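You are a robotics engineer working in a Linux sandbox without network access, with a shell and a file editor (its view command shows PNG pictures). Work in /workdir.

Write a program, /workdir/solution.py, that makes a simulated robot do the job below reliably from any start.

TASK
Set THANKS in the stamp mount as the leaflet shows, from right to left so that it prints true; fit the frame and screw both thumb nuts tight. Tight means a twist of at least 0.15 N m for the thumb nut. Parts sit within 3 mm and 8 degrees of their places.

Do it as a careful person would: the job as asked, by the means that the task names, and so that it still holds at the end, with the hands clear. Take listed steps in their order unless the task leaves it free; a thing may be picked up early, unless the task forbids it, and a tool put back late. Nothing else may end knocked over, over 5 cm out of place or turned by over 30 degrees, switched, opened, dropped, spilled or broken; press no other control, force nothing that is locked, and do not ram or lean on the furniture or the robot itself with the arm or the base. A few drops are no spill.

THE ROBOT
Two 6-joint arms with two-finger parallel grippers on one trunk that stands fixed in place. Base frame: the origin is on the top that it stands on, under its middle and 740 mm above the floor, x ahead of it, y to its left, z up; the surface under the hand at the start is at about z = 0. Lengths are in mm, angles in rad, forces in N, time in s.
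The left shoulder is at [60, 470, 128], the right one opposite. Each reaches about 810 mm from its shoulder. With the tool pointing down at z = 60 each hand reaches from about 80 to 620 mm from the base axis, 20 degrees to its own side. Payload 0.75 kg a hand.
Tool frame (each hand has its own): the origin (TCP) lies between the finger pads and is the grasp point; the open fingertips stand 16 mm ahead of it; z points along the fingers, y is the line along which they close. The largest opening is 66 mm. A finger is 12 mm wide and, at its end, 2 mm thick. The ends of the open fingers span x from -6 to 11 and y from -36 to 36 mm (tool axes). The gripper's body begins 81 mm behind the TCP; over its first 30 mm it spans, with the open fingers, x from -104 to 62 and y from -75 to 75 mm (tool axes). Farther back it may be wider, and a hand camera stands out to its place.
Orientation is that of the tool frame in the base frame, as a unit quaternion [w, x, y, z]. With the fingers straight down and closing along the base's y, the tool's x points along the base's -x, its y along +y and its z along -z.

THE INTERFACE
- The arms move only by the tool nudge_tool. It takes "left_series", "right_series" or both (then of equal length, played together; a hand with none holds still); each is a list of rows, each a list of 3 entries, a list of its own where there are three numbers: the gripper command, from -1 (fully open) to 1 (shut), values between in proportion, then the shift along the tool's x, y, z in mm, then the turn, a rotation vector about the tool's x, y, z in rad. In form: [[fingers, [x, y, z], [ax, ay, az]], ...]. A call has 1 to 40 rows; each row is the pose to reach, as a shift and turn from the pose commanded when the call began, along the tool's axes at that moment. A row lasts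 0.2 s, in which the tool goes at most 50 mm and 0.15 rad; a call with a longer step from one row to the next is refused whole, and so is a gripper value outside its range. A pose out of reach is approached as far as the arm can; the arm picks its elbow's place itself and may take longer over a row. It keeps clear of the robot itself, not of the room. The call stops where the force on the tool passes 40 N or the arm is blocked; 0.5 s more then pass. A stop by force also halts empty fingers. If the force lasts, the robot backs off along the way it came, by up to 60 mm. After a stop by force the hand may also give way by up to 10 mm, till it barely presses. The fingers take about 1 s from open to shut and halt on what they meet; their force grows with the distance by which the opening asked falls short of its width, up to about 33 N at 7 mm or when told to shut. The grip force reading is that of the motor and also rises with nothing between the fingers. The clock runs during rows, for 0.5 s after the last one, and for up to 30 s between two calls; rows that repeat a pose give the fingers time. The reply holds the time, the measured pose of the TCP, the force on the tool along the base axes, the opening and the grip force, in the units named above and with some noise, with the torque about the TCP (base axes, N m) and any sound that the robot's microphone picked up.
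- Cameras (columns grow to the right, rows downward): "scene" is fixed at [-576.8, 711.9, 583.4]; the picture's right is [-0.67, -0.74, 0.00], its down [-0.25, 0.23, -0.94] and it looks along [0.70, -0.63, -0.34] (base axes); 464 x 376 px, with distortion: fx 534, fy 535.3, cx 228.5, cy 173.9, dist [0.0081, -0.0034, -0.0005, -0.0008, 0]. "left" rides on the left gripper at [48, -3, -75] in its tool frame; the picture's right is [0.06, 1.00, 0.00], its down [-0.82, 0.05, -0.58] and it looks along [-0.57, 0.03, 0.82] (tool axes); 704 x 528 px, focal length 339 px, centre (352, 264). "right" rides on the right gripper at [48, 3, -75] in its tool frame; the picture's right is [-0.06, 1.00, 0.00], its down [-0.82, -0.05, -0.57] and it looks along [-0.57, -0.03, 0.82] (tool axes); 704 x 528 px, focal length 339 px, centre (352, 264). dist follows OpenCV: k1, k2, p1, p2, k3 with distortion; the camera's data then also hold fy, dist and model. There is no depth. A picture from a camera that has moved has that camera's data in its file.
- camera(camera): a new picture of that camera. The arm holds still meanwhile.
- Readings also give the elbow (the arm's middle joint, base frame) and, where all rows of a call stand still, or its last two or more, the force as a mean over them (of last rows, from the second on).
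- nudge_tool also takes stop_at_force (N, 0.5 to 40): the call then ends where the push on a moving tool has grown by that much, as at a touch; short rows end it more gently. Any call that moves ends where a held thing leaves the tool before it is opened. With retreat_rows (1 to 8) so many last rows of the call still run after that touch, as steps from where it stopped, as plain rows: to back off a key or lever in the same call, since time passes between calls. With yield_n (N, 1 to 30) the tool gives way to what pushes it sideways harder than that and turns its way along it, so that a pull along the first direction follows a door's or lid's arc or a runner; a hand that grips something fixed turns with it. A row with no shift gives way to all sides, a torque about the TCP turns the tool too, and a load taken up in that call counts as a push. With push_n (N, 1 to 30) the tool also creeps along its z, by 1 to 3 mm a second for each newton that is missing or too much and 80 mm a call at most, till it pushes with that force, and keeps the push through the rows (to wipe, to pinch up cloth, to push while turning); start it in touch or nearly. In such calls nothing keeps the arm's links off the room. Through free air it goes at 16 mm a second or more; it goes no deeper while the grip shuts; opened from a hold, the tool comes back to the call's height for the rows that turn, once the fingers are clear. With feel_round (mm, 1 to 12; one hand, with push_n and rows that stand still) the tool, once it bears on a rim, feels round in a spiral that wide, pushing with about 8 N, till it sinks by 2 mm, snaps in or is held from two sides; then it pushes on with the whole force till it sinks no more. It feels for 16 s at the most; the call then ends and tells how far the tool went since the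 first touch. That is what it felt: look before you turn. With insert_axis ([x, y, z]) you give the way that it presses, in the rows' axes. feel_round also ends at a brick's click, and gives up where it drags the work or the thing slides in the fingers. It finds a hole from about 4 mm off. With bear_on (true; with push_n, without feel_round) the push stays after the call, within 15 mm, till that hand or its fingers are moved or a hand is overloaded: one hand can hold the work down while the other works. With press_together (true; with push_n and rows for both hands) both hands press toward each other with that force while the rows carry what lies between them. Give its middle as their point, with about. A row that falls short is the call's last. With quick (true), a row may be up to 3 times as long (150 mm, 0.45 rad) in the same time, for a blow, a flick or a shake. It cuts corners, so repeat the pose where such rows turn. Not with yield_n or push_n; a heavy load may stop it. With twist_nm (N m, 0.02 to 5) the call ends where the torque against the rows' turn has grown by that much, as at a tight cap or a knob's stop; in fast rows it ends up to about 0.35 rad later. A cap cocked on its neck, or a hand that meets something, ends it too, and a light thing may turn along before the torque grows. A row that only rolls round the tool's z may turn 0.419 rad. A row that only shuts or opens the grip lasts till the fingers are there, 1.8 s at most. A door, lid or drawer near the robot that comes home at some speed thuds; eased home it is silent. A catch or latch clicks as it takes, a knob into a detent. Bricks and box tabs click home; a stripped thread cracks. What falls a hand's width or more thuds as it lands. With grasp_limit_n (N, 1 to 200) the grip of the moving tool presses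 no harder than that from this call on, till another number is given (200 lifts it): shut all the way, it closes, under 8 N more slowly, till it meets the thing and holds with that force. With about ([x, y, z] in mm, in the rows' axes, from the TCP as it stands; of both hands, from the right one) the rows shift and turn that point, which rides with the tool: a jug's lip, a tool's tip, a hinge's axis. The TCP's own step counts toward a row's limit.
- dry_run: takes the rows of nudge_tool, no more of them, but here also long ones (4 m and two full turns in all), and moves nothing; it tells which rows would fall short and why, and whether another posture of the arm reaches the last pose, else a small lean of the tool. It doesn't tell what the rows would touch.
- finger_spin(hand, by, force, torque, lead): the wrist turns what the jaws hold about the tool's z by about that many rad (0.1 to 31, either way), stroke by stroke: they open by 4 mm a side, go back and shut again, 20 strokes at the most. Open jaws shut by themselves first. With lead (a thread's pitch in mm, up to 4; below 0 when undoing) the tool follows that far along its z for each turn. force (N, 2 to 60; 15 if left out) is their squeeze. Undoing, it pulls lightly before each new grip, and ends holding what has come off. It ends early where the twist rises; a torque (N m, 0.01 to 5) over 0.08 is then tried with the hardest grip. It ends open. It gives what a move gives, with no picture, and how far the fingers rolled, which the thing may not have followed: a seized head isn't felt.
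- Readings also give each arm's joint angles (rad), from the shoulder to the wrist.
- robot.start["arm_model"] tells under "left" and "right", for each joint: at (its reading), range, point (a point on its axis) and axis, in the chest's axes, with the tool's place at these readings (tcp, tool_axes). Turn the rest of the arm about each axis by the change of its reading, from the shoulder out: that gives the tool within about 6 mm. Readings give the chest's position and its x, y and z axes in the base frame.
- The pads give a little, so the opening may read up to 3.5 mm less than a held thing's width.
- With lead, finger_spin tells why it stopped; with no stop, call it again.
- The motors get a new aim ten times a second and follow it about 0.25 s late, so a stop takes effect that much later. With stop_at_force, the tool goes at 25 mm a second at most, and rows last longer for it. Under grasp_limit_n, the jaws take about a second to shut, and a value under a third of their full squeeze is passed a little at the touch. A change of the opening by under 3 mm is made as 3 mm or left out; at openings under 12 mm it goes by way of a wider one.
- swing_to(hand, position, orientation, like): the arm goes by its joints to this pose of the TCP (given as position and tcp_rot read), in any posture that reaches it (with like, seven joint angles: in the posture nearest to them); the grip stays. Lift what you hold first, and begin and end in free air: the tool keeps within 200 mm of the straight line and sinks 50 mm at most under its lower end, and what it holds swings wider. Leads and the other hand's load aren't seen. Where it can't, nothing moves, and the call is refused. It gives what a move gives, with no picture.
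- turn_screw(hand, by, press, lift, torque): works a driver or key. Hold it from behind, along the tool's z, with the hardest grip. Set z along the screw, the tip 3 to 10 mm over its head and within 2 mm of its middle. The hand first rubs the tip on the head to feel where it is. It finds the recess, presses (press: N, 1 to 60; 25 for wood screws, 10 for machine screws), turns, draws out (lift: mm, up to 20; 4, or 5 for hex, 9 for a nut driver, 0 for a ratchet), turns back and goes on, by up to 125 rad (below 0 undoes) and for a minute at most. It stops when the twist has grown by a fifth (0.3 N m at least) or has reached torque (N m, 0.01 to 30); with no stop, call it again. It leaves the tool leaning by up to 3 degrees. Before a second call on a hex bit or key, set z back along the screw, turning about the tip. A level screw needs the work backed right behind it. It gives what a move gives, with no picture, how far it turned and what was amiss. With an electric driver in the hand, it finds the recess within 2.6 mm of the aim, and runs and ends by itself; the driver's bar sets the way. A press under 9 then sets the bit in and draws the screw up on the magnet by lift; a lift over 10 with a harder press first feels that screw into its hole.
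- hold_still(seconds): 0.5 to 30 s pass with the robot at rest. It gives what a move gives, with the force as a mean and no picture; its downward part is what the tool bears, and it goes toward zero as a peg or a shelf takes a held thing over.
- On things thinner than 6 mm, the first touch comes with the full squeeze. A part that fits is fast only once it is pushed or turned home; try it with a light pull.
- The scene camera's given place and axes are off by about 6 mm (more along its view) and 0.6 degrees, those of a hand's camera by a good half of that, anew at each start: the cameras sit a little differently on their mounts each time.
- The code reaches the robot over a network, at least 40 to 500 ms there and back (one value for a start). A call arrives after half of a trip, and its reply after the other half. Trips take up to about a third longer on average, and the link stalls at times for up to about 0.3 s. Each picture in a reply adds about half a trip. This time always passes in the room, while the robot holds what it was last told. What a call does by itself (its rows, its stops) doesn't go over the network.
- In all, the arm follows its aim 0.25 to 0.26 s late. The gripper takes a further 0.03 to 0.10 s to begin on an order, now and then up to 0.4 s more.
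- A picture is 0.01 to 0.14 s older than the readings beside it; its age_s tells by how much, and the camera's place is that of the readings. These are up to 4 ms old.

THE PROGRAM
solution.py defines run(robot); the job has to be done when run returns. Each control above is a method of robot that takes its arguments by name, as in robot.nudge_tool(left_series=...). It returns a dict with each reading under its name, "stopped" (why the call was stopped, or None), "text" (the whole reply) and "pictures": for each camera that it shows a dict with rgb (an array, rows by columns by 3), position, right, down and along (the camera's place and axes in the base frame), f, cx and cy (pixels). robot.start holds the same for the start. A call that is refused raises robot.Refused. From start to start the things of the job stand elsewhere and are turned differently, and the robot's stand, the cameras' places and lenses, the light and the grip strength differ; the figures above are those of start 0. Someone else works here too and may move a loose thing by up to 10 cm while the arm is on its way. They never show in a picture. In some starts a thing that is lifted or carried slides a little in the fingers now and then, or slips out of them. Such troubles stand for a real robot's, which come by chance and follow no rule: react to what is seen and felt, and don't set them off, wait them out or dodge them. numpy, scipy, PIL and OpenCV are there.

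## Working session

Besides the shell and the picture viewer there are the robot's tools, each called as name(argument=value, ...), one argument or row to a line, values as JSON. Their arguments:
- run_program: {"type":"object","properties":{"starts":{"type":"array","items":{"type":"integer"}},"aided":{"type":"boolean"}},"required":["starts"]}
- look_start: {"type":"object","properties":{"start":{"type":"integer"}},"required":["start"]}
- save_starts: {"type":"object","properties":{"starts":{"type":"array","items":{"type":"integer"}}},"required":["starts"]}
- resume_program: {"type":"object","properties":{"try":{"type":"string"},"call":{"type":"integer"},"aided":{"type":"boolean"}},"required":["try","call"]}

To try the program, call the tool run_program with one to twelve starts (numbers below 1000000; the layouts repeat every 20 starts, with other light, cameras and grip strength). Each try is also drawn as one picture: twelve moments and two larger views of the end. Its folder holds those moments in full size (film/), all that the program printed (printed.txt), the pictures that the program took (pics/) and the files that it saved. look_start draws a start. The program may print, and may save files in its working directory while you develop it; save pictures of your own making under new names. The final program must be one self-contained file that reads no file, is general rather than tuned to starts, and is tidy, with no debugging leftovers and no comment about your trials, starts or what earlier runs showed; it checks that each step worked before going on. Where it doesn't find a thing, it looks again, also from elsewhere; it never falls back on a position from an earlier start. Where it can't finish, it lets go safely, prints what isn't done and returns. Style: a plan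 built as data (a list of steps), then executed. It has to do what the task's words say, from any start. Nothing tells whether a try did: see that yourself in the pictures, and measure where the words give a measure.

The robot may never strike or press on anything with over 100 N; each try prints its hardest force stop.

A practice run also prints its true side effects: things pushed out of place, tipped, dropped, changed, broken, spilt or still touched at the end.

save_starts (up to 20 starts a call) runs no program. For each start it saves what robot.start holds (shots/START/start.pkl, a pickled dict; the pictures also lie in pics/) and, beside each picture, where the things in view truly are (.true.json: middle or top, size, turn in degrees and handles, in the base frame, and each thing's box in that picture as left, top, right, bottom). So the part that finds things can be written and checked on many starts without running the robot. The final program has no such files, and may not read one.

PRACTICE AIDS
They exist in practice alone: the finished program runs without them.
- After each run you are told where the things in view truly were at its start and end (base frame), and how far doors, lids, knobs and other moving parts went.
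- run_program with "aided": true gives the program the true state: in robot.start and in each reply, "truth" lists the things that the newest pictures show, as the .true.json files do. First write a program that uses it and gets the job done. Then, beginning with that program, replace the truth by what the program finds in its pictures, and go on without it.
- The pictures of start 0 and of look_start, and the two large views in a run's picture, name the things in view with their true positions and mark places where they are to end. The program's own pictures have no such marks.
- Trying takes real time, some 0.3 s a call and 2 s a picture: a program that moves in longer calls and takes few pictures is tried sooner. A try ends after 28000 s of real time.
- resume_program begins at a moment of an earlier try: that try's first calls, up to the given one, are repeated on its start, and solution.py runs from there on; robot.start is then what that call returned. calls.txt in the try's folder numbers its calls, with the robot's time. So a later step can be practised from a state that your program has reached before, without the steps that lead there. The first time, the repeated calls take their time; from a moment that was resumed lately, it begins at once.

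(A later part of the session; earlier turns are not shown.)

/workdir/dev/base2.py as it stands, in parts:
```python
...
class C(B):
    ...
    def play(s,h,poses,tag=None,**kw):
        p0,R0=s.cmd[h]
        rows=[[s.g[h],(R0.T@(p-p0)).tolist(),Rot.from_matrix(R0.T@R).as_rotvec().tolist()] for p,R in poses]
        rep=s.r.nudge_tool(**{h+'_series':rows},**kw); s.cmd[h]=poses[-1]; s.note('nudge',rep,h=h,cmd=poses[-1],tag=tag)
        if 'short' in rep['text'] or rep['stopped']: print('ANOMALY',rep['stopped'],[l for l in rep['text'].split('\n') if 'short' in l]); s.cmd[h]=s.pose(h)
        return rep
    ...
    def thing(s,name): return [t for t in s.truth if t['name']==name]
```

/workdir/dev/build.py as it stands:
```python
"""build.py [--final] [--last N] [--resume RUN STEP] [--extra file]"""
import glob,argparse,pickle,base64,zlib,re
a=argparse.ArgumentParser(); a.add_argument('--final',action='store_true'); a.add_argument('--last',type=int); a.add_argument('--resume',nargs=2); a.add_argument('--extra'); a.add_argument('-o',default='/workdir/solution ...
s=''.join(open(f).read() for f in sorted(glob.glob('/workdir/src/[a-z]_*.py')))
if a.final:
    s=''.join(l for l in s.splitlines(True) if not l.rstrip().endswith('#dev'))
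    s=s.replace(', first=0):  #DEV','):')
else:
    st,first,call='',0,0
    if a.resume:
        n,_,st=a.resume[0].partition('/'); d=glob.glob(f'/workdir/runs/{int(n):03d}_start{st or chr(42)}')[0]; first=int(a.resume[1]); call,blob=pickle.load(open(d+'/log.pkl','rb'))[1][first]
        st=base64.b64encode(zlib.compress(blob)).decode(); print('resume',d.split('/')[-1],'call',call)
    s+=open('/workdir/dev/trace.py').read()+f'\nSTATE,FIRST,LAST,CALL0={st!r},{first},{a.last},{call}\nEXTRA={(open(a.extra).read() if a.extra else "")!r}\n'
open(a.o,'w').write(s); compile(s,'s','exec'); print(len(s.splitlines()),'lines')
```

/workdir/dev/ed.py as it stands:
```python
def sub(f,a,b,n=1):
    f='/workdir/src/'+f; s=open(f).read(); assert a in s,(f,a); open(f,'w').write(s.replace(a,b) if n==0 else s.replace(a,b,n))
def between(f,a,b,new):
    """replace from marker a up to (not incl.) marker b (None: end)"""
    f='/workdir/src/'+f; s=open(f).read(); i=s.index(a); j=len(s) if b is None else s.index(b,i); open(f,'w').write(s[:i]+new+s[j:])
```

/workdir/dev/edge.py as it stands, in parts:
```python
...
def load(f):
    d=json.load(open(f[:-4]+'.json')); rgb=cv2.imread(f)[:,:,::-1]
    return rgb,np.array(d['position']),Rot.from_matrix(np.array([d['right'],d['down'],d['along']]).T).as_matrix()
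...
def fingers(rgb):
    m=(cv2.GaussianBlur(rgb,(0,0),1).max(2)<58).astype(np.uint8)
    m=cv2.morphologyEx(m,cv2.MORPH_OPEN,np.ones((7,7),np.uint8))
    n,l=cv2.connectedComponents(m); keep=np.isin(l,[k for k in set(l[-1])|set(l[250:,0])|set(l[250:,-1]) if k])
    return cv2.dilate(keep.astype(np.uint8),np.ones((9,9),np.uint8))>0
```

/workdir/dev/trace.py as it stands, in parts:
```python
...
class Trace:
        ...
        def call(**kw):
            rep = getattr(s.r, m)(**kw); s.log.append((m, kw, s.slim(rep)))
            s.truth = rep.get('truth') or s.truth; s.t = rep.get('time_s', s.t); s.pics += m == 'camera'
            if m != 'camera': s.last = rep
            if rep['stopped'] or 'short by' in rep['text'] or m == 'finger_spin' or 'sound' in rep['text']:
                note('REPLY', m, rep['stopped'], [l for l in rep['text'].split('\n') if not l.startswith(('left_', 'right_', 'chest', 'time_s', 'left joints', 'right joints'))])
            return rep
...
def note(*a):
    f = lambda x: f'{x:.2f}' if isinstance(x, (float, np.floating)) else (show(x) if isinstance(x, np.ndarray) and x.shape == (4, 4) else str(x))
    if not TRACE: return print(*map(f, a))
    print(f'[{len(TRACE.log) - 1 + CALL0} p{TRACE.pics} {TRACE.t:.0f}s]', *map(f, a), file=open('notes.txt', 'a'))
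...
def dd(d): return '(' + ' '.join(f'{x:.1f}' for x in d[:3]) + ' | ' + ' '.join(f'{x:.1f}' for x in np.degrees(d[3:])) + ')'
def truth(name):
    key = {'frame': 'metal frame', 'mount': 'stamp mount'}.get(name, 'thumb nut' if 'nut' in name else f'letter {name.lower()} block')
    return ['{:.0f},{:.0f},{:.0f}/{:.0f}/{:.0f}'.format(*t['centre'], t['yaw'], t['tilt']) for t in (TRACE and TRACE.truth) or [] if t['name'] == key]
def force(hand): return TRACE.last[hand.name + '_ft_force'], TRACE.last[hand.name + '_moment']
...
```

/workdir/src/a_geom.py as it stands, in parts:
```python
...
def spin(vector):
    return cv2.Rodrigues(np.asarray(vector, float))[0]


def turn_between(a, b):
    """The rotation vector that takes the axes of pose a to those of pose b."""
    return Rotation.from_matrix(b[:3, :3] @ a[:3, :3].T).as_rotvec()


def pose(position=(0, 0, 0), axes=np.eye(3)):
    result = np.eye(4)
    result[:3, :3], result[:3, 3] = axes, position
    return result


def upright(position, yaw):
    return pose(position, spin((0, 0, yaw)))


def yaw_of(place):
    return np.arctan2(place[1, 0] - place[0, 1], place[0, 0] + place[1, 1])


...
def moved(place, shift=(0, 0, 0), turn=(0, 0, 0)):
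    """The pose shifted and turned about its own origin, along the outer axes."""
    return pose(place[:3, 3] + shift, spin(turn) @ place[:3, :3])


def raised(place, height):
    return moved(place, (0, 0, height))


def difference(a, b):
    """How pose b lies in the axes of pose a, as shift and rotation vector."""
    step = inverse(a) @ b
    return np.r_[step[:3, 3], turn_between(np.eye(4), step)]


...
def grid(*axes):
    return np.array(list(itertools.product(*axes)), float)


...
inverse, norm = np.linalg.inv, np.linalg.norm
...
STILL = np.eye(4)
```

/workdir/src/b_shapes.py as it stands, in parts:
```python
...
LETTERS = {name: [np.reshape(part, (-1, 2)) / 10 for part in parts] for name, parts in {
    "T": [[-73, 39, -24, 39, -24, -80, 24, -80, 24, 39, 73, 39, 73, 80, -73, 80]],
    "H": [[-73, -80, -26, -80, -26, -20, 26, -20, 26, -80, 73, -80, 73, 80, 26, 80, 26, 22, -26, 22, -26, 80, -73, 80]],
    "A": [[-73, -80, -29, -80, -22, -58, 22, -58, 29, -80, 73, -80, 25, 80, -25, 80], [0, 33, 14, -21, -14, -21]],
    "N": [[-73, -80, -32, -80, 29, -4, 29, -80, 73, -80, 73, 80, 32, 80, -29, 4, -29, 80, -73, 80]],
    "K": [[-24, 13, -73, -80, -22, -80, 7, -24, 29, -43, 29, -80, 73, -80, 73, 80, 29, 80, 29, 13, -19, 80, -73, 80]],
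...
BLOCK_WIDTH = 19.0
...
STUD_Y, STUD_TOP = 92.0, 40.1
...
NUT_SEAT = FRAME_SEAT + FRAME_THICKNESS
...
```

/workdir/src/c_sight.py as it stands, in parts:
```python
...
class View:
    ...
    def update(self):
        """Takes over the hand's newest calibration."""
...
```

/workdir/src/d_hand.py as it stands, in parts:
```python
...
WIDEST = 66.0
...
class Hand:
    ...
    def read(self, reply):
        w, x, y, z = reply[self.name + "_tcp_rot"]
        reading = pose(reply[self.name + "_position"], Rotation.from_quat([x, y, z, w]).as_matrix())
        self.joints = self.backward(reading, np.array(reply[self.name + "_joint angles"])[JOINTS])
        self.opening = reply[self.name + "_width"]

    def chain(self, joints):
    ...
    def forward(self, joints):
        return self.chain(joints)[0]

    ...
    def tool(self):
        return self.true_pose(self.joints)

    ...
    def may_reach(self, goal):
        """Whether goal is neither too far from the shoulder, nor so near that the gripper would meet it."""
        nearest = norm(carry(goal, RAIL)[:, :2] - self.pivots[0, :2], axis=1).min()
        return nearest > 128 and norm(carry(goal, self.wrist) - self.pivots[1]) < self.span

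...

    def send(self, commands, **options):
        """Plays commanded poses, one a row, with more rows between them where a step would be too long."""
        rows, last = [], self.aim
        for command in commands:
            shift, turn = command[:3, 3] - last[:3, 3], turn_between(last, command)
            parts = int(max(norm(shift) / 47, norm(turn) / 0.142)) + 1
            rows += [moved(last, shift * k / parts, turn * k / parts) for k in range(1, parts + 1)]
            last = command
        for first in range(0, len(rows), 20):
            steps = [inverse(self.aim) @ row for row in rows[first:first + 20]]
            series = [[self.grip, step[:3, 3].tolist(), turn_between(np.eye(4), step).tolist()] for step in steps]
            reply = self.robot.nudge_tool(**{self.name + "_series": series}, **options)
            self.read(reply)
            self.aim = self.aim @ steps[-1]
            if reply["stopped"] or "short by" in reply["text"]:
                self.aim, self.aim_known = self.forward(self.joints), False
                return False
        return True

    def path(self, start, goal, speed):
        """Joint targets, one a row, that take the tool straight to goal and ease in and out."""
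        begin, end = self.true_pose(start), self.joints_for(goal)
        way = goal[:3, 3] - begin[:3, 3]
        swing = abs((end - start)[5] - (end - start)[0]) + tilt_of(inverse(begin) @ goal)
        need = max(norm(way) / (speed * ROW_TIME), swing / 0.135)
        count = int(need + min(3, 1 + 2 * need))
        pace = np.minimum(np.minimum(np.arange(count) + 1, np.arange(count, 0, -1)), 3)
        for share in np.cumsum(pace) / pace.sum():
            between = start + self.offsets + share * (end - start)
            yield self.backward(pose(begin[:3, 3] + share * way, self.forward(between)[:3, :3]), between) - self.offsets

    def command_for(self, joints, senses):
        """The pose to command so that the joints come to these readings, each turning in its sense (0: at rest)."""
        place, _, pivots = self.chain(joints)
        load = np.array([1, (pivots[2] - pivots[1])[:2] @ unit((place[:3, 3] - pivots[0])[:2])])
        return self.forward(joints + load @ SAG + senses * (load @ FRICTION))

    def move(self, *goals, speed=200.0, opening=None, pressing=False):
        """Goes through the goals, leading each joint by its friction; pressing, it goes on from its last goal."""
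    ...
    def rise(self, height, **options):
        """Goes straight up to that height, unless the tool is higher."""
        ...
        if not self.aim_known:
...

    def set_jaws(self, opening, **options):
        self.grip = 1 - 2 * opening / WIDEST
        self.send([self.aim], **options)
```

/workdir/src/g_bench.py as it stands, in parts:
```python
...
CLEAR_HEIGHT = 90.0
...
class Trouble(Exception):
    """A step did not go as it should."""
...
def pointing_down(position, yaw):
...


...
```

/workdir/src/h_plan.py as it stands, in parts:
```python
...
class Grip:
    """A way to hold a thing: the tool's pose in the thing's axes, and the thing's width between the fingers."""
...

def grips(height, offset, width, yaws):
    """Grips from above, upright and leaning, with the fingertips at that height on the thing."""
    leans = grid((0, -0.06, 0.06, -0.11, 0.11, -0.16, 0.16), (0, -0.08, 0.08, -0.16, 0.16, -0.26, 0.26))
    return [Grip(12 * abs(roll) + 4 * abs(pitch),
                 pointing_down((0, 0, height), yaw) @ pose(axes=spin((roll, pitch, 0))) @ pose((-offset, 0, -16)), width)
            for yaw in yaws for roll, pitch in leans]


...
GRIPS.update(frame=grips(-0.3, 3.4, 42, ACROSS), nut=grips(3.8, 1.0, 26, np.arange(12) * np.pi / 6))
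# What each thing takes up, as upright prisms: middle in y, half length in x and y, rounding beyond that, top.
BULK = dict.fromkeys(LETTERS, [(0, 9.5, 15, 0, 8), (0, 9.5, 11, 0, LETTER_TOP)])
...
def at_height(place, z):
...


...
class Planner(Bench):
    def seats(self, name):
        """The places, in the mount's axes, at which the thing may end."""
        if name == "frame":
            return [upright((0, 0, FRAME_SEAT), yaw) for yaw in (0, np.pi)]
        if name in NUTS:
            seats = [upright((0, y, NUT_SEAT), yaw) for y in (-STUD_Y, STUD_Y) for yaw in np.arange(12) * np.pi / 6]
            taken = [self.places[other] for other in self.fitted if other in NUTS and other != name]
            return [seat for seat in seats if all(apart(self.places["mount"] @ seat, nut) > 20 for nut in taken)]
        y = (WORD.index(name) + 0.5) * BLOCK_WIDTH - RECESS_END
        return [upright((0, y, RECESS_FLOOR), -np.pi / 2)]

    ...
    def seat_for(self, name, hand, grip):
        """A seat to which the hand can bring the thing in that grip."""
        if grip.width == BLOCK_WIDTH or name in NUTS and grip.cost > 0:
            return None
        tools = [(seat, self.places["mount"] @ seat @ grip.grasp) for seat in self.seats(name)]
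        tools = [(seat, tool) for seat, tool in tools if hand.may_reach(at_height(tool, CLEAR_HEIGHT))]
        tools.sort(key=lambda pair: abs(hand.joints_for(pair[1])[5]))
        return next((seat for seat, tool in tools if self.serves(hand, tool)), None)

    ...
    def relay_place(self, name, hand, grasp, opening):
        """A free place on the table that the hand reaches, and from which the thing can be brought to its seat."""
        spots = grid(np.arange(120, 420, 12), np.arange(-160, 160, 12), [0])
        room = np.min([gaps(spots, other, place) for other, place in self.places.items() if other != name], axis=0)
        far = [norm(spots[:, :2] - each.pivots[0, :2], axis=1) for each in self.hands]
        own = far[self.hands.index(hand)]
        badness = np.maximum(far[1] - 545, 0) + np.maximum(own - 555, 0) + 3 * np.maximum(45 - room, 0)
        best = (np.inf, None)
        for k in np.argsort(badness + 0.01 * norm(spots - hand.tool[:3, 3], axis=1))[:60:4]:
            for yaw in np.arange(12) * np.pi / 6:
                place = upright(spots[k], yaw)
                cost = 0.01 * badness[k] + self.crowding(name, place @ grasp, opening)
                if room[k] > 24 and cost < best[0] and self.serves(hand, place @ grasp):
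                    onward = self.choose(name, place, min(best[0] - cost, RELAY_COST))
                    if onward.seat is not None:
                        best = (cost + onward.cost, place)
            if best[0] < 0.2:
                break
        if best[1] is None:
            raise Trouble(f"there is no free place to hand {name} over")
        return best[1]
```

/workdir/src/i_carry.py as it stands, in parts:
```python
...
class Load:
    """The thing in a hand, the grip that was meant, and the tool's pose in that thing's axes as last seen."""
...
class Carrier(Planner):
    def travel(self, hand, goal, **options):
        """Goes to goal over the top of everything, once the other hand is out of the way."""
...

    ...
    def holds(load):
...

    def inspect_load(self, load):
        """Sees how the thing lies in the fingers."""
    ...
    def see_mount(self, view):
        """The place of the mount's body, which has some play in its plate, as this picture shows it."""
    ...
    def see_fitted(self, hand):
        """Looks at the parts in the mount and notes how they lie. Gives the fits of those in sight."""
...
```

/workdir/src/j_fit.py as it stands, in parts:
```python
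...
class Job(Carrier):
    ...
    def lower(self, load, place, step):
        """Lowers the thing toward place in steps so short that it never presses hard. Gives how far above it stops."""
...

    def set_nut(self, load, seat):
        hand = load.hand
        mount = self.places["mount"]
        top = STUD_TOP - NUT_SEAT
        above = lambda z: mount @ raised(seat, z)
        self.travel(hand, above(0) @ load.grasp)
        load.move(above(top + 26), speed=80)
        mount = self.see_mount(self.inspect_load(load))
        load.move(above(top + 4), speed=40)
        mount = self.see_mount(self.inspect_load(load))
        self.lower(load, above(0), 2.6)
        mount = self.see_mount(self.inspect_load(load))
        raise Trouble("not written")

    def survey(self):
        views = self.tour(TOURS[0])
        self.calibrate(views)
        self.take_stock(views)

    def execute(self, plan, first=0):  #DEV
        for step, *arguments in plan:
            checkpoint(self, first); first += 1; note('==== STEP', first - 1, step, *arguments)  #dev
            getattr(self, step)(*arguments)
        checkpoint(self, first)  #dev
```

```bash
cd /workdir && cut -c1-200 runs/016_start0/notes.txt | cut -d' ' -f4- | head -50
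```

```text
roll -2.68 lag 0.0073 <333.0 16.5 53.0 y-146.6 t-0.3,0.2> 24.60 ([-3.6, -5.6, -1.5], [0.36, -0.21, 0.03]) 32.80 334,21,37/147/1 ['335,-71,21/-90/1']
roll -2.65 lag 0.0073 <333.6 16.4 53.6 y-148.1 t0.1,0.2> 24.60 ([1.9, 1.8, -3.8], [0.02, 0.16, 0.07]) 33.00 335,21,38/146/1 ['335,-71,22/-90/1']
roll -2.63 lag 0.0111 <333.4 16.7 54.0 y-149.3 t-0.2,0.3> 24.60 ([-4.6, -6.7, -7.1], [0.37, -0.17, 0.04]) 33.20 335,21,38/145/1 ['335,-71,22/-90/1']
roll -2.60 lag 0.0072 <333.7 16.6 54.4 y-151.0 t0.0,0.2> 24.60 ([-3.6, -6.7, -6.2], [0.49, -0.11, 0.05]) 33.10 335,21,39/143/1 ['335,-71,22/-90/1']
roll -2.58 lag 0.0111 <333.5 16.8 54.7 y-152.2 t-0.1,0.4> 24.60 ([0.5, 1.5, -3.6], [0.0, 0.04, 0.06]) 32.80 335,21,39/142/1 ['335,-70,22/-90/1']
roll -2.55 lag 0.0051 <333.3 17.0 55.2 y-153.9 t-0.1,0.4> 24.60 ([-1.8, -3.7, -3.8], [0.31, 0.05, 0.05]) 33.30 335,21,39/140/2 ['335,-70,23/-90/2']
roll -2.52 lag 0.0079 <333.3 17.1 55.4 y-155.2 t0.0,0.4> 24.60 ([-1.1, -0.8, -4.5], [0.28, 0.08, 0.07]) 32.50 335,22,39/139/2 ['335,-70,23/-90/2']
roll -2.50 lag 0.01 <333.2 17.2 55.5 y-156.5 t-0.1,0.4> 24.60 ([0.3, 0.1, -3.6], [0.26, 0.06, 0.06]) 32.80 335,22,40/137/2 ['335,-70,23/-90/2']
roll -2.47 lag 0.0064 <333.2 17.3 55.6 y-158.2 t-0.0,0.4> 24.60 ([-0.4, -0.1, -4.1], [0.25, 0.01, 0.01]) 33.10 335,22,40/136/2 ['335,-70,23/-90/2']
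roll -2.45 lag 0.0051 <333.2 17.6 55.8 y-159.7 t-0.0,0.5> 24.60 ([-1.7, -0.8, -3.7], [0.26, 0.05, 0.1]) 33.00 335,22,40/134/2 ['335,-70,23/-90/2']
roll -2.43 lag 0.0097 <333.1 17.6 55.9 y-160.8 t0.0,0.5> 24.60 ([1.7, 2.7, -2.6], [0.07, 0.15, 0.06]) 32.10 335,22,40/133/2 ['335,-70,23/-90/2']
roll -2.40 lag 0.0084 <333.1 17.7 55.9 y-162.3 t0.0,0.5> 24.60 ([0.8, 3.6, -2.8], [0.06, 0.17, 0.06]) 32.70 335,22,40/132/2 ['335,-70,23/-90/2']
roll -2.38 lag 0.009 <333.1 17.7 55.9 y-163.7 t-0.1,0.5> 24.60 ([1.4, 3.7, -2.5], [0.06, 0.15, 0.08]) 33.40 335,22,40/130/2 ['335,-70,23/-90/2']
roll -2.35 lag 0.0036 <333.3 17.2 54.7 y-165.5 t0.1,0.4> 24.60 ([7.1, 14.9, 0.2], [-0.26, 0.2, 0.05]) 32.90 335,21,39/128/1 ['335,-71,22/-90/1']
roll -2.33 lag 0.0103 <333.5 17.0 54.7 y-166.5 t-0.0,0.5> 24.60 ([3.1, 6.5, -0.3], [-0.27, 0.06, 0.09]) 32.70 335,21,39/127/1 ['335,-71,22/-90/1']
roll -2.30 lag 0.0031 <333.6 17.0 54.9 y-168.4 t0.0,0.5> 24.60 ([-0.3, -0.1, -4.6], [0.26, 0.05, 0.05]) 33.10 335,21,39/125/1 ['335,-71,22/-90/1']
roll -2.28 lag 0.008 <333.6 17.0 55.0 y-169.5 t0.1,0.4> 24.60 ([-0.5, 0.2, -3.9], [0.24, 0.02, 0.08]) 32.80 335,21,39/124/1 ['335,-71,22/-90/1']
roll -2.25 lag 0.0088 <333.6 17.1 55.2 y-170.9 t-0.0,0.5> 24.60 ([-0.9, 1.1, -4.2], [0.31, 0.06, 0.05]) 33.40 335,21,39/123/1 ['335,-71,22/-91/1']
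roll -2.22 lag 0.0037 <333.7 17.3 55.4 y-172.6 t0.1,0.6> 24.60 ([-1.3, -4.0, -5.5], [0.33, 0.07, 0.06]) 32.60 335,21,39/121/1 ['335,-70,23/-91/1']
roll -2.20 lag 0.0067 <333.7 17.4 55.6 y-173.9 t0.1,0.6> 24.60 ([-2.1, -3.2, -5.7], [0.34, 0.06, 0.06]) 32.90 335,21,39/120/1 ['335,-70,23/-91/1']
roll -2.18 lag 0.0096 <333.7 17.5 55.8 y-175.2 t0.0,0.6> 24.60 ([-1.1, -0.3, -4.3], [0.29, 0.06, 0.09]) 33.20 335,21,40/119/1 ['335,-70,23/-91/1']
roll -2.15 lag 0.0066 <333.8 17.5 55.7 y-176.8 t0.1,0.5> 24.60 ([6.1, 12.7, -0.7], [-0.18, 0.21, 0.08]) 32.80 336,21,40/117/1 ['335,-70,23/-91/1']
roll -2.13 lag 0.0136 <333.8 17.4 55.7 y-177.8 t0.2,0.6> 24.60 ([-0.5, -0.6, -4.2], [0.31, 0.05, 0.14]) 33.00 336,21,40/116/1 ['335,-70,23/-91/1']
roll -2.10 lag 0.0107 <334.0 17.5 54.8 y-179.4 t0.3,0.6> 24.60 ([6.4, 12.6, -0.5], [-0.48, 0.04, 0.15]) 33.30 336,21,39/114/1 ['335,-70,22/-91/1']
roll -2.08 lag 0.0136 <333.8 17.4 54.6 y179.3 t0.3,0.7> 24.60 ([8.4, 15.9, -0.4], [-0.49, 0.09, 0.15]) 33.00 336,21,39/113/1 ['335,-71,22/-91/1']
roll -2.06 lag 0.0145 <333.6 17.0 54.7 y177.9 t0.2,0.7> 24.60 ([0.8, 2.6, -4.4], [0.32, -0.25, 0.17]) 33.00 336,21,39/112/1 ['335,-71,22/-90/1']
roll -2.03 lag 0.0136 <333.8 17.1 54.9 y176.5 t0.2,0.5> 24.60 ([4.2, 10.2, -0.6], [-0.05, 0.23, 0.12]) 33.30 336,21,39/110/1 ['335,-71,22/-91/1']
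roll -2.01 lag 0.0166 <333.8 17.1 54.6 y175.2 t0.3,0.6> 24.60 ([6.9, 14.4, -0.3], [-0.51, 0.08, 0.17]) 32.90 336,21,39/109/1 ['335,-71,22/-91/1']
roll -1.99 lag 0.0215 <334.1 17.4 57.6 y174.0 t0.2,0.7> 24.60 ([-2.5, -3.6, -4.7], [0.29, -0.18, 0.11]) 32.70 336,21,42/108/2 ['335,-70,24/-91/2']
roll -1.96 lag 0.0143 <334.1 17.4 57.7 y172.2 t0.1,0.8> 24.60 ([-4.9, -8.8, -5.3], [0.55, -0.1, 0.21]) 32.90 336,21,42/106/2 ['335,-70,24/-91/2']
roll -1.94 lag 0.0195 <334.1 17.4 58.0 y171.1 t0.2,0.7> 24.60 ([-3.3, -8.5, -5.8], [0.57, -0.15, 0.2]) 33.20 336,21,42/105/2 ['335,-70,24/-91/2']
roll -1.91 lag 0.0184 <333.9 17.3 58.4 y169.6 t0.2,0.7> 24.60 ([-4.4, -7.9, -5.4], [0.54, -0.1, 0.25]) 32.80 336,21,42/103/2 ['335,-70,24/-91/2']
roll -1.89 lag 0.0233 <334.0 17.3 58.6 y168.4 t0.2,0.6> 24.60 ([-3.8, -9.1, -7.3], [0.5, -0.13, 0.27]) 32.60 336,21,42/102/2 ['335,-70,24/-91/2']
roll -1.87 lag 0.0262 <334.0 17.3 58.6 y167.2 t0.2,0.7> 24.60 ([0.5, 1.8, -3.3], [0.0, -0.1, 0.27]) 32.50 336,21,42/101/2 ['335,-70,24/-91/2']
roll -1.85 lag 0.027 <334.0 17.2 58.7 y165.8 t0.1,0.7> 24.60 ([-4.4, -5.7, -5.1], [0.48, -0.08, 0.32]) 32.70 336,21,43/100/2 ['335,-70,24/-91/2']
roll -1.82 lag 0.0298 <333.8 17.1 58.0 y164.5 t0.2,0.7> 24.60 ([6.8, 13.0, 0.2], [-0.29, 0.06, 0.32]) 33.10 336,21,42/99/2 ['335,-71,24/-91/2']
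roll -1.80 lag 0.0287 <333.2 17.2 54.3 y163.0 t0.2,0.7> 24.60 ([1.1, 1.2, -5.0], [0.41, -0.31, 0.3]) 33.10 335,21,39/98/1 ['335,-71,22/-90/1']
roll -1.76 lag 0.0214 <333.6 17.2 56.3 y161.1 t0.4,0.5> 24.80 ([6.9, 13.7, 1.4], [-0.38, 0.25, 0.27]) 33.10 336,21,40/97/1 ['335,-71,23/-91/1']
roll -1.74 lag 0.0262 <333.4 17.1 56.8 y160.0 t0.3,0.5> 24.80 ([-3.7, -8.5, -6.1], [0.36, -0.28, 0.31]) 32.50 336,20,41/97/1 ['335,-71,23/-91/2']
roll -1.72 lag 0.0288 <333.3 17.2 56.8 y158.7 t0.2,0.6> 24.80 ([-3.9, -6.5, -5.3], [0.34, -0.24, 0.32]) 32.80 336,20,41/97/1 ['335,-71,23/-91/2']
END cpu 0.40
```

```bash
cd /workdir
python3 - <<'E'
exec(open('/workdir/dev/ed.py').read())
sub('d_hand.py','''        self.opening = reply[self.name + "_width"]
''','''        self.opening, self.twist = reply[self.name + "_width"], reply[self.name + "_moment"][2]
''')
between('d_hand.py','    def send(self','    def path','''    def play(self, rows, **options):
        """Plays commanded poses in one call. Tells whether it got through them."""
        steps = [inverse(self.aim) @ row for row in rows]
        series = [[self.grip, step[:3, 3].round(4).tolist(), turn_between(STILL, step).tolist()] for step in steps]
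        reply = self.robot.nudge_tool(**{self.name + "_series": series}, **options)
        self.read(reply)
        self.aim = rows[-1]
        if reply["stopped"] or "short by" in reply["text"]:
            self.aim, self.aim_known = self.forward(self.joints), False
            return False
        return True

    def send(self, commands, **options):
        """Plays commanded poses, one a row, with more rows between them where a step would be too long."""
        rows, last = [], self.aim
        for command in commands:
            shift, turn = command[:3, 3] - last[:3, 3], turn_between(last, command)
            parts = int(max(norm(shift) / 47, norm(turn) / 0.142)) + 1
            rows += [moved(last, shift * k / parts, turn * k / parts) for k in range(1, parts + 1)]
            last = command
        return all(self.play(rows[first:first + 20], **options) for first in range(0, len(rows), 20))

    def roll(self, angle, step, about=0.0, press=0.0, **options):
        """Turns the tool clockwise round a line along its z, which lies about mm along its x, and pushes it on."""
        turns = np.linspace(0, angle, int(abs(angle) / step) + 2)[1:]
        series = [[self.grip, [about * (1 - np.cos(turn)), -about * np.sin(turn), press], [0, 0, turn]] for turn in turns]
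        reply = self.robot.nudge_tool(**{self.name + "_series": series}, **options)
        return reply

''')
E
python3 - <<'E'
exec(open('/workdir/dev/ed.py').read())
between('d_hand.py','    def play(self','    def path','''    def play(self, steps, **options):
        """Plays shifts and turns from the commanded pose in one call. Tells whether it got through them."""
        series = [[self.grip, step[:3].tolist(), step[3:].tolist()] for step in steps]
        reply = self.robot.nudge_tool(**{self.name + "_series": series}, **options)
        self.read(reply)
        self.aim = self.aim @ pose(steps[-1][:3], spin(steps[-1][3:]))
        if reply["stopped"] or "short by" in reply["text"]:
            self.aim, self.aim_known = self.forward(self.joints), False
            return False
        return True

    def send(self, commands):
        """Plays commanded poses, one a row, with more rows between them where a step would be too long."""
        rows, last = [], self.aim
        for command in commands:
            shift, turn = command[:3, 3] - last[:3, 3], turn_between(last, command)
            parts = int(max(norm(shift) / 47, norm(turn) / 0.142)) + 1
            rows += [moved(last, shift * k / parts, turn * k / parts) for k in range(1, parts + 1)]
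            last = command
        return all(self.play([difference(self.aim, row) for row in rows[k:k + 20]]) for k in range(0, len(rows), 20))

    def roll(self, angle, step, about=0.0, press=0.0, **options):
        """Turns the tool clockwise round a line along its z that lies about mm along its x, and pushes it on by press."""
        turns = np.linspace(0, angle, int(abs(angle) / step) + 2)[1:]
        return self.play([np.array([about * (1 - np.cos(turn)), -about * np.sin(turn), press, 0, 0, turn])
                          for turn in turns], **options)

''')
between('d_hand.py','    def set_jaws',None,'''    def set_jaws(self, opening):
        self.grip = 1 - 2 * opening / WIDEST
        self.play([np.zeros(6)])

    def relax(self):
        """Commands the pose at which the tool stands, so that it neither pushes nor creeps."""
        self.send([self.command_for(self.joints, 0)])
''')
between('h_plan.py','def grips(','# What each thing takes','''def grips(height, width, yaws):
    """Grips from above, upright and leaning, with the fingertips at that height on the thing."""
    leans = grid((0, -0.06, 0.06, -0.11, 0.11, -0.16, 0.16), (0, -0.08, 0.08, -0.16, 0.16, -0.26, 0.26))
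    return [Grip(12 * abs(roll) + 4 * abs(pitch),
                 pointing_down((0, 0, height), yaw) @ pose(axes=spin((roll, pitch, 0))) @ pose(-FINGERTIP), width)
            for yaw in yaws for roll, pitch in leans]


FINGERTIP = np.array([3.4, 0, 16])
ALONG, ACROSS, ALL_ROUND = (0, np.pi), (-np.pi / 2, np.pi / 2), np.arange(12) * np.pi / 6
GRIPS = dict.fromkeys(LETTERS, grips(12, 22, ALONG) + grips(12, BLOCK_WIDTH, ACROSS))
GRIPS.update(frame=grips(-0.3, 42, ACROSS), nut=grips(3.8, 26, ALL_ROUND))
''')
sub('h_plan.py','for yaw in np.arange(12) * np.pi / 6]','for yaw in ALL_ROUND]')
sub('h_plan.py','for yaw in np.arange(12) * np.pi / 6:','for yaw in ALL_ROUND:')
sub('h_plan.py','''        tools = [(seat, tool) for seat, tool in tools if hand.may_reach(at_height(tool, CLEAR_HEIGHT))]
''','''        tools = [(seat, tool) for seat, tool in tools
                 if abs(tool[:3, 0] @ self.places["mount"][:3, 1]) > 0.9 and hand.may_reach(at_height(tool, CLEAR_HEIGHT))]
''')
between('j_fit.py','    def set_nut','    def survey','''    def set_nut(self, load, seat):
        hand = load.hand
        mount = self.places["mount"]
        top = STUD_TOP - NUT_SEAT
        above = lambda z: mount @ raised(seat, z)
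        self.travel(hand, above(0) @ load.grasp)
        load.move(above(top + 26), speed=80)
        mount = self.see_mount(self.inspect_load(load))
        for attempt in range(8):
            load.move(above(top + 5), speed=40)
            mount = self.see_mount(self.inspect_load(load))
            height = self.lower(load, above(top - 5), 2.6) + top - 5
            if height < top - 2.8:
                break
        else:
            raise Trouble(f"{load.name} does not go onto its stud")
        self.places[load.name] = self.places["mount"] @ seat
        self.fitted[load.name] = raised(seat, height)
        self.screw(load.name, hand, mount)

    def grip_nut(self, name, hand, mount, roll):
        """Comes down on the nut on its stud with the wrist at that roll, and shuts the fingers."""
        grip = GRIPS["nut"][0]
        hand.relax()
        hand.set_jaws(grip.opening)
        hand.roll(roll - hand.joints[5], 0.41)
        nut = mount @ self.fitted[name]
        nut = nut @ upright((0, 0, 0), yaw_of(inverse(nut) @ hand.tool @ inverse(grip.grasp)))
        hand.move(raised(nut @ grip.grasp, 5), nut @ grip.grasp, speed=30)
        note('grip', dd(difference(nut @ grip.grasp, hand.tool)), truth(name), truth('mount'))  #dev
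        hand.set_jaws(0)
        if not self.holds(Load(name, hand, grip, grip.grasp)):
            raise Trouble(f"the grasp on {name} missed")

    def screw(self, name, hand, mount):
        for stroke in range(12):
            if stroke:
                self.grip_nut(name, hand, mount, -2.7)
            start = hand.joints[5]
            free = hand.roll(2.7 - start, 0.142, FINGERTIP[0], 1.5, twist_nm=0.1)
            sunk = min((hand.joints[5] - start) / (2 * np.pi), self.fitted[name][2, 3] - NUT_SEAT)
            self.fitted[name] = raised(self.fitted[name], -sunk)
            note('stroke', hand.joints[5] - start, hand.tool, hand.opening, force(hand), self.fitted[name], truth(name), truth('mount'))  #dev
            if not free:
                break
        twists = []
        for k in range(14):
            if hand.joints[5] > 2.95:
                break
            hand.roll(0.03, 0.142, FINGERTIP[0])
            note('tighten', hand.twist, hand.opening, truth(name), truth('mount'))  #dev
        hand.relax()
        hand.set_jaws(37)
        hand.rise(CLEAR_HEIGHT, speed=80)
        hand.move(pointing_down(hand.tool[:3, 3], np.pi / 2 * np.sign(self.fitted[name][1, 3]) * -1))
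        self.see_fitted(hand)

''')
E
python3 dev/build.py --resume 13/0 8
```

```text
resume 013_start0 call 199
1394 lines
```

resume_program(
  try="013_start0",
  call=199,
  aided=true,
)

```text
start 0: the program ran to its end; ended at 733 s after 141 calls; force stops 0; side effects: none; picture: runs/017_start0/film.png
truly, at the start (base frame, mm): letter t block middle [159.0, -1.0, 14.0], turned 92.0 degrees; letter h block middle [392.0, 15.0, 14.0], turned 175.0 degrees; letter a block middle [437.0, 14.0, 14.0], turned 64.0 degrees; letter n block middle [452.0, -166.0, 14.0], turned 43.0 degrees; letter k block middle [319.0, 167.0, 14.0], turned 24.0 degrees; letter s block middle [248.0, 73.0, 14.0], turned -71.0 degrees; metal frame middle [237.0, -70.0, 14.0], turned -90.0 degrees; thumb nut middle [433.0, -49.0, 6.0], turned 167.0 degrees; thumb nut middle [398.0, -317.0, 6.0], turned -98.0 degrees; letter o block middle [439.0, 60.0, 14.0], turned -94.0 degrees; stamp mount middle [335.0, -70.0, 20.0], turned -90.0 degrees; letter u block middle [435.0, -96.0, 14.0], turned -87.0 degrees; frame rest middle [237.0, -70.0, 6.0], turned -90.0 degrees; leaflet middle [616.0, -20.0, 133.0], turned -89.0 degrees; wooden rod middle [238.0, 436.0, 20.0], turned 90.0 degrees; yellow ribbon spool middle [442.0, 436.0, 42.0], turned 0.0 degrees
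truly, at the end (base frame, mm): letter t block middle [335.0, -118.0, 32.0], turned -90.0 degrees; letter h block middle [335.0, -99.0, 32.0], turned -90.0 degrees; letter a block middle [335.0, -80.0, 32.0], turned -90.0 degrees; letter n block middle [335.0, -61.0, 32.0], turned -90.0 degrees; letter k block middle [335.0, -42.0, 32.0], turned -90.0 degrees; letter s block middle [335.0, -22.0, 32.0], turned -90.0 degrees; metal frame middle [335.0, -70.0, 28.0], turned 90.0 degrees; thumb nut middle [335.0, -161.0, 35.0], turned 152.0 degrees; thumb nut middle [335.0, 23.0, 38.0], turned 62.0 degrees; stamp mount middle [335.0, -69.0, 20.0], turned -90.0 degrees; letter u block middle [435.0, -96.0, 14.0], turned -87.0 degrees; frame rest middle [237.0, -70.0, 6.0], turned -90.0 degrees; wooden rod middle [238.0, 436.0, 20.0], turned 90.0 degrees; letter o block middle [439.0, 60.0, 14.0], turned -94.0 degrees; rod rest middle [238.0, 433.0, 11.0], turned -90.0 degrees; yellow ribbon spool middle [442.0, 436.0, 42.0], turned 0.0 degrees
```

```bash
cd /workdir && cut -c1-200 runs/017_start0/notes.txt | cut -d' ' -f3- | grep -v "fitted [THANKS] " | head -110
```

```text
0s] ==== STEP 8 fit first nut
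0s] approach first nut right 0.00 <396.8 -322.1 20.0 y-0.0 t0.0,-0.1> direct
370s] spot first nut <392.1 -322.2 0.2 y0.0 t0.0,0.0> 54 0.62 0.63 ['433,-49,6/167/0', '398,-317,6/-98/0']
378s] take first nut (-1.0 -1.1 0.7 | 0.0 0.0 0.1) 24.40 32.90
385s] held first nut (0.4 -1.2 -2.1 | 0.0 0.2 -0.0) 72 1.00 <337.9 17.4 59.5 y89.1 t0.4,0.5> ['433,-49,6/167/0', '338,21,66/-12/1'] 24.40
385s] mount (0.7 -0.1 -0.2 | -0.0 0.4 0.1) 103 0.77
388s] held first nut (0.0 -0.0 -0.1 | -0.0 0.1 -0.0) 65 0.90 <337.7 16.6 41.4 y89.5 t0.3,0.4> ['433,-49,6/167/0', '338,20,48/-12/0'] 24.40
388s] mount (0.8 -0.0 -0.1 | -0.0 0.5 0.1) 89 0.72
392s]   lower (-0.4 1.1 1.7 | 0.2 0.2 0.3) [-0.7, -1.9, 3.4] ['433,-49,6/167/0', '336,21,43/-12/0']
393s]   lower (-0.1 1.1 -0.3 | 0.2 0.3 0.3) [5.8, 9.8, 14.6] ['433,-49,6/167/0', '336,21,41/-12/0']
401s] stroke 3.20 <334.9 14.8 55.4 y-94.2 t-0.7,0.1> 24.40 ([5.1, 8.4, 14.6], [-0.35, 0.17, 0.1]) <0.0 92.0 34.3 y90.0 t0.0,0.0> ['433,-49,6/167/0', '336,22,41/163/0'] ['335,-70,20/-90/0']
409s] grip (-1.0 0.8 4.7 | -0.4 -0.2 0.2) ['433,-49,6/167/0', '336,23,41/163/0'] ['335,-69,20/-90/0']
421s] stroke 5.37 <334.3 14.6 47.9 y-94.1 t-0.5,-0.2> 24.40 ([6.6, 13.5, 11.1], [-0.37, 0.18, 0.05]) <0.0 92.0 33.4 y90.0 t0.0,0.0> ['433,-49,6/167/0', '335,22,40/-142/0'] ['335,-70,20/-90/0']
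430s] grip (-3.0 -1.4 4.5 | -0.1 -0.5 0.2) ['433,-49,6/167/0', '335,23,40/-142/0'] ['335,-69,20/-90/0']
444s] stroke 5.36 <334.0 13.8 47.3 y-93.9 t-1.0,-0.5> 24.60 ([3.3, 5.7, 10.8], [0.1, -0.04, 0.06]) <0.0 92.0 32.6 y90.0 t0.0,0.0> ['433,-49,6/167/0', '335,23,39/-88/0'] ['335,-69,20/-90/0']
453s] grip (0.5 0.4 0.9 | -0.0 0.0 0.2) ['433,-49,6/167/0', '334,22,39/-69/0'] ['334,-70,20/-90/0']
464s] stroke 5.37 <334.6 17.8 49.4 y-94.1 t-0.4,0.3> 24.40 ([5.5, 12.2, 7.1], [-0.03, -0.09, 0.07]) <0.0 92.0 31.7 y90.0 t0.0,0.0> ['433,-49,6/167/0', '336,23,38/-17/0'] ['335,-69,20/-90/0']
472s] grip (-0.6 0.4 4.7 | -0.2 -0.4 0.1) ['433,-49,6/167/0', '336,23,38/-17/0'] ['335,-69,20/-90/0']
482s] REPLY nudge_tool stopped in row 33 (right hand): the torque grew by the amount asked; the commanded pose is now the measured one ['stopped in row 33 (right hand): the torque grew by the 
482s] stroke 4.55 <337.4 16.0 45.8 y-47.6 t-0.8,0.1> 24.40 ([-5.8, -9.0, -2.9], [0.24, -0.28, -0.07]) <0.0 92.0 31.0 y90.0 t0.0,0.0> ['433,-49,6/167/0', '336,22,38/84/0'] ['335,-70,20/-90/0']
483s] tighten 0.12 24.40 ['433,-49,6/167/0', '335,22,38/83/0'] ['335,-70,20/-90/0']
484s] tighten 0.06 24.40 ['433,-49,6/167/0', '336,22,38/81/0'] ['335,-70,20/-90/0']
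485s] tighten 0.07 24.40 ['433,-49,6/167/0', '336,22,38/80/0'] ['335,-70,20/-90/0']
486s] tighten 0.08 24.40 ['433,-49,6/167/0', '336,22,38/78/0'] ['335,-70,20/-90/0']
487s] tighten 0.09 24.40 ['433,-49,6/167/0', '336,22,38/76/0'] ['335,-70,20/-90/0']
488s] tighten 0.12 24.40 ['433,-49,6/167/0', '336,22,38/75/0'] ['335,-70,20/-91/0']
489s] tighten 0.12 24.40 ['433,-49,6/167/0', '336,22,38/73/0'] ['335,-70,20/-91/0']
490s] tighten 0.11 24.40 ['433,-49,6/167/0', '336,22,38/71/0'] ['335,-70,20/-91/0']
491s] tighten 0.16 24.40 ['433,-49,6/167/0', '336,22,38/70/0'] ['335,-70,20/-91/0']
492s] tighten 0.16 24.40 ['433,-49,6/167/0', '336,22,38/68/0'] ['335,-70,20/-91/0']
494s] tighten 0.15 24.40 ['433,-49,6/167/0', '336,22,38/67/0'] ['335,-70,20/-91/0']
495s] tighten 0.16 24.40 ['433,-49,6/167/0', '336,22,38/65/0'] ['335,-70,20/-91/0']
496s] tighten 0.16 24.40 ['433,-49,6/167/0', '336,22,38/64/0'] ['335,-70,20/-91/0']
497s] tighten 0.19 24.40 ['433,-49,6/167/0', '336,22,38/62/0'] ['335,-70,20/-91/0']
504s] mount (-2.0 1.3 -0.3 | 0.1 0.7 -0.3) 664 0.81
504s]    fitted frame <-0.0 -0.2 26.1 y179.8 t-0.1,0.1> 186 0.99 ['335,-70,28/90/0']
504s]    fitted first nut <0.0 92.0 31.2 y90.0 t0.0,0.1> 67 0.76 ['433,-49,6/167/0', '336,23,38/62/0']
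504s] ==== STEP 9 fit second nut
504s] approach second nut right 0.00 <432.2 -51.4 19.9 y90.0 t-0.0,-0.0> direct
515s] spot second nut <431.9 -54.6 -0.4 y-0.0 t-0.0,0.2> 66 0.75 0.76 ['433,-49,6/167/0', '336,23,38/62/0']
524s] take second nut (-0.1 0.3 -1.0 | 0.0 -0.0 -0.0) 24.40 33.60
530s] held second nut (-0.2 0.8 -0.0 | 0.1 0.0 0.0) 62 0.87 <334.2 -165.2 67.8 y-0.7 t0.2,-0.3> ['336,-162,74/166/0', '336,23,38/62/0'] 24.40
530s] mount (0.2 1.7 -0.4 | 0.1 -0.0 -0.2) 585 0.83
533s] held second nut (-0.1 -0.1 0.4 | 0.1 0.0 0.0) 58 0.82 <332.4 -165.1 44.9 y-0.8 t0.2,-0.4> ['335,-162,51/166/0', '336,23,38/62/0'] 24.40
533s] mount (-0.2 1.8 -0.2 | 0.1 0.0 -0.3) 576 0.83
537s]   lower (-0.7 -0.6 7.2 | -0.2 -0.1 -0.3) [1.9, 0.3, 3.7] ['335,-162,48/165/0', '336,23,38/62/0']
538s]   lower (-0.8 -0.5 4.0 | -0.1 -0.2 -0.2) [0.9, 1.5, 4.9] ['335,-162,45/165/0', '336,23,38/62/0']
540s]   lower (-0.9 -0.6 0.5 | -0.1 -0.2 -0.2) [4.9, 4.4, 9.5] ['335,-162,41/165/0', '336,22,38/62/0']
548s] stroke 3.37 <331.2 -167.1 54.7 y-105.4 t0.1,0.0> 24.40 ([3.7, 4.1, 11.4], [-0.27, 0.28, 0.04]) <0.0 -92.0 35.0 y0.0 t0.0,0.0> ['335,-161,41/-29/0', '336,23,38/62/0'] ['336,-69,20/-90/0']
557s] grip (-1.1 -0.6 1.1 | 0.1 0.1 0.2) ['335,-161,41/-29/0', '336,23,38/62/0'] ['336,-69,20/-90/0']
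573s] stroke 5.37 <330.8 -168.9 52.3 y-106.3 t-0.4,-0.2> 24.40 ([2.0, 1.0, 11.0], [-0.09, 0.0, 0.04]) <0.0 -92.0 34.2 y0.0 t0.0,0.0> ['335,-161,40/26/0', '336,23,38/62/0'] ['336,-69,20/-90/0']
581s] grip (-1.1 -1.4 1.0 | -0.0 0.2 0.3) ['335,-161,40/26/0', '336,23,38/62/0'] ['336,-69,20/-90/0']
598s] stroke 5.34 <330.7 -168.3 51.0 y-105.8 t-0.2,-0.1> 24.60 ([3.8, 4.2, 10.6], [-0.35, 0.29, 0.09]) <0.0 -92.0 33.3 y0.0 t0.0,0.0> ['335,-161,39/82/0', '336,23,38/62/0'] ['335,-69,20/-90/0'
607s] grip (-1.3 -0.7 -0.3 | -0.1 -0.1 0.2) ['335,-161,39/82/0', '336,23,38/62/0'] ['335,-69,20/-90/0']
622s] stroke 5.36 <331.1 -168.0 51.1 y-106.3 t-0.2,-0.1> 24.80 ([-1.8, -3.2, 9.6], [0.16, -0.02, 0.02]) <0.0 -92.0 32.5 y0.0 t0.0,0.0> ['335,-161,38/134/0', '336,23,38/62/0'] ['336,-69,20/-90/
630s] grip (-0.3 0.6 -0.4 | -0.0 0.0 0.2) ['335,-161,38/134/0', '336,23,38/62/0'] ['336,-69,20/-90/0']
646s] stroke 5.36 <331.8 -167.8 50.4 y-106.2 t-0.0,-0.1> 24.40 ([-0.5, -1.8, 11.5], [0.08, -0.1, 0.07]) <0.0 -92.0 31.6 y0.0 t0.0,0.0> ['336,-161,37/-175/0', '336,23,38/63/0'] ['336,-69,20/-90
654s] grip (-0.3 0.3 0.2 | 0.1 -0.1 0.2) ['336,-161,37/-175/0', '336,23,38/63/0'] ['336,-69,20/-90/0']
669s] stroke 5.37 <331.8 -168.5 49.4 y-106.6 t-0.4,-0.1> 24.40 ([-3.6, -4.8, 9.6], [0.18, -0.23, 0.05]) <0.0 -92.0 30.8 y0.0 t0.0,0.0> ['336,-161,36/-122/0', '336,23,38/63/0'] ['336,-69,20/-90
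678s] grip (0.0 0.6 0.4 | 0.0 -0.1 0.1) ['336,-161,37/-122/0', '336,23,38/63/0'] ['336,-69,20/-90/0']
692s] stroke 5.37 <331.3 -167.8 47.9 y-106.6 t0.0,0.0> 24.60 ([2.0, 0.9, 9.7], [-0.15, 0.09, 0.03]) <0.0 -92.0 29.9 y0.0 t0.0,0.0> ['336,-161,36/-68/0', '336,23,38/62/0'] ['336,-69,20/-90/0']
701s] grip (0.3 -0.5 -0.8 | -0.0 0.0 0.2) ['336,-161,36/-69/0', '336,23,38/63/0'] ['336,-69,20/-90/0']
708s] REPLY nudge_tool stopped in row 18 (right hand): the torque grew by the amount asked; the commanded pose is now the measured one ['stopped in row 18 (right hand): the torque grew by the 
708s] stroke 2.34 <332.9 -162.0 49.2 y67.8 t0.4,0.1> 24.80 ([-1.5, -1.6, -0.2], [0.12, -0.19, -0.17]) <0.0 -92.0 29.7 y0.0 t0.0,0.0> ['335,-162,35/158/0', '336,22,38/62/0'] ['335,-70,20/-90/0'
710s] tighten 0.20 24.80 ['335,-162,35/158/0', '336,22,38/62/0'] ['335,-70,20/-90/0']
711s] tighten 0.21 24.80 ['335,-162,35/156/0', '336,22,38/62/0'] ['335,-70,20/-90/0']
712s] tighten 0.30 24.80 ['335,-162,35/155/0', '336,22,38/62/0'] ['335,-70,20/-90/0']
713s] tighten 0.31 24.80 ['335,-162,35/153/0', '336,22,38/62/0'] ['335,-70,20/-90/0']
714s] tighten 0.28 24.80 ['335,-162,35/152/0', '336,22,38/62/0'] ['335,-70,20/-90/0']
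715s] tighten 0.29 24.80 ['335,-161,35/152/0', '336,23,38/62/0'] ['335,-69,20/-90/0']
716s] tighten 0.22 24.80 ['335,-161,35/152/0', '336,23,38/62/0'] ['335,-69,20/-90/0']
717s] tighten 0.21 24.80 ['335,-161,35/152/0', '336,23,38/62/0'] ['335,-69,20/-90/0']
718s] tighten 0.17 24.60 ['335,-161,35/152/0', '336,23,38/62/0'] ['335,-69,20/-90/0']
719s] tighten 0.10 24.40 ['335,-161,35/152/0', '336,23,38/62/0'] ['335,-69,20/-90/0']
720s] tighten 0.06 24.40 ['335,-161,35/152/0', '336,23,38/62/0'] ['335,-69,20/-90/0']
722s] tighten 0.13 24.40 ['334,-161,35/152/0', '336,23,38/62/0'] ['335,-69,20/-90/0']
723s] tighten 0.22 24.40 ['334,-161,35/151/0', '336,23,38/62/0'] ['335,-69,20/-90/0']
724s] tighten 0.27 24.40 ['334,-161,35/151/0', '336,23,38/62/0'] ['335,-69,20/-90/0']
732s] mount (-0.2 1.3 -0.2 | 0.1 0.0 -0.1) 685 0.82
732s]    fitted frame <-0.0 -0.7 25.6 y179.9 t-0.1,0.1> 159 1.00 ['335,-70,28/90/0']
732s]    fitted first nut <0.1 92.6 31.0 y90.0 t0.0,0.3> 80 0.88 ['335,-161,35/152/0', '335,23,38/62/0']
732s]    fitted second nut <-0.2 -92.2 29.9 y0.0 t-0.0,-0.1> 46 0.68 ['335,-161,35/152/0', '335,23,38/62/0']
732s] END cpu 9.60
```

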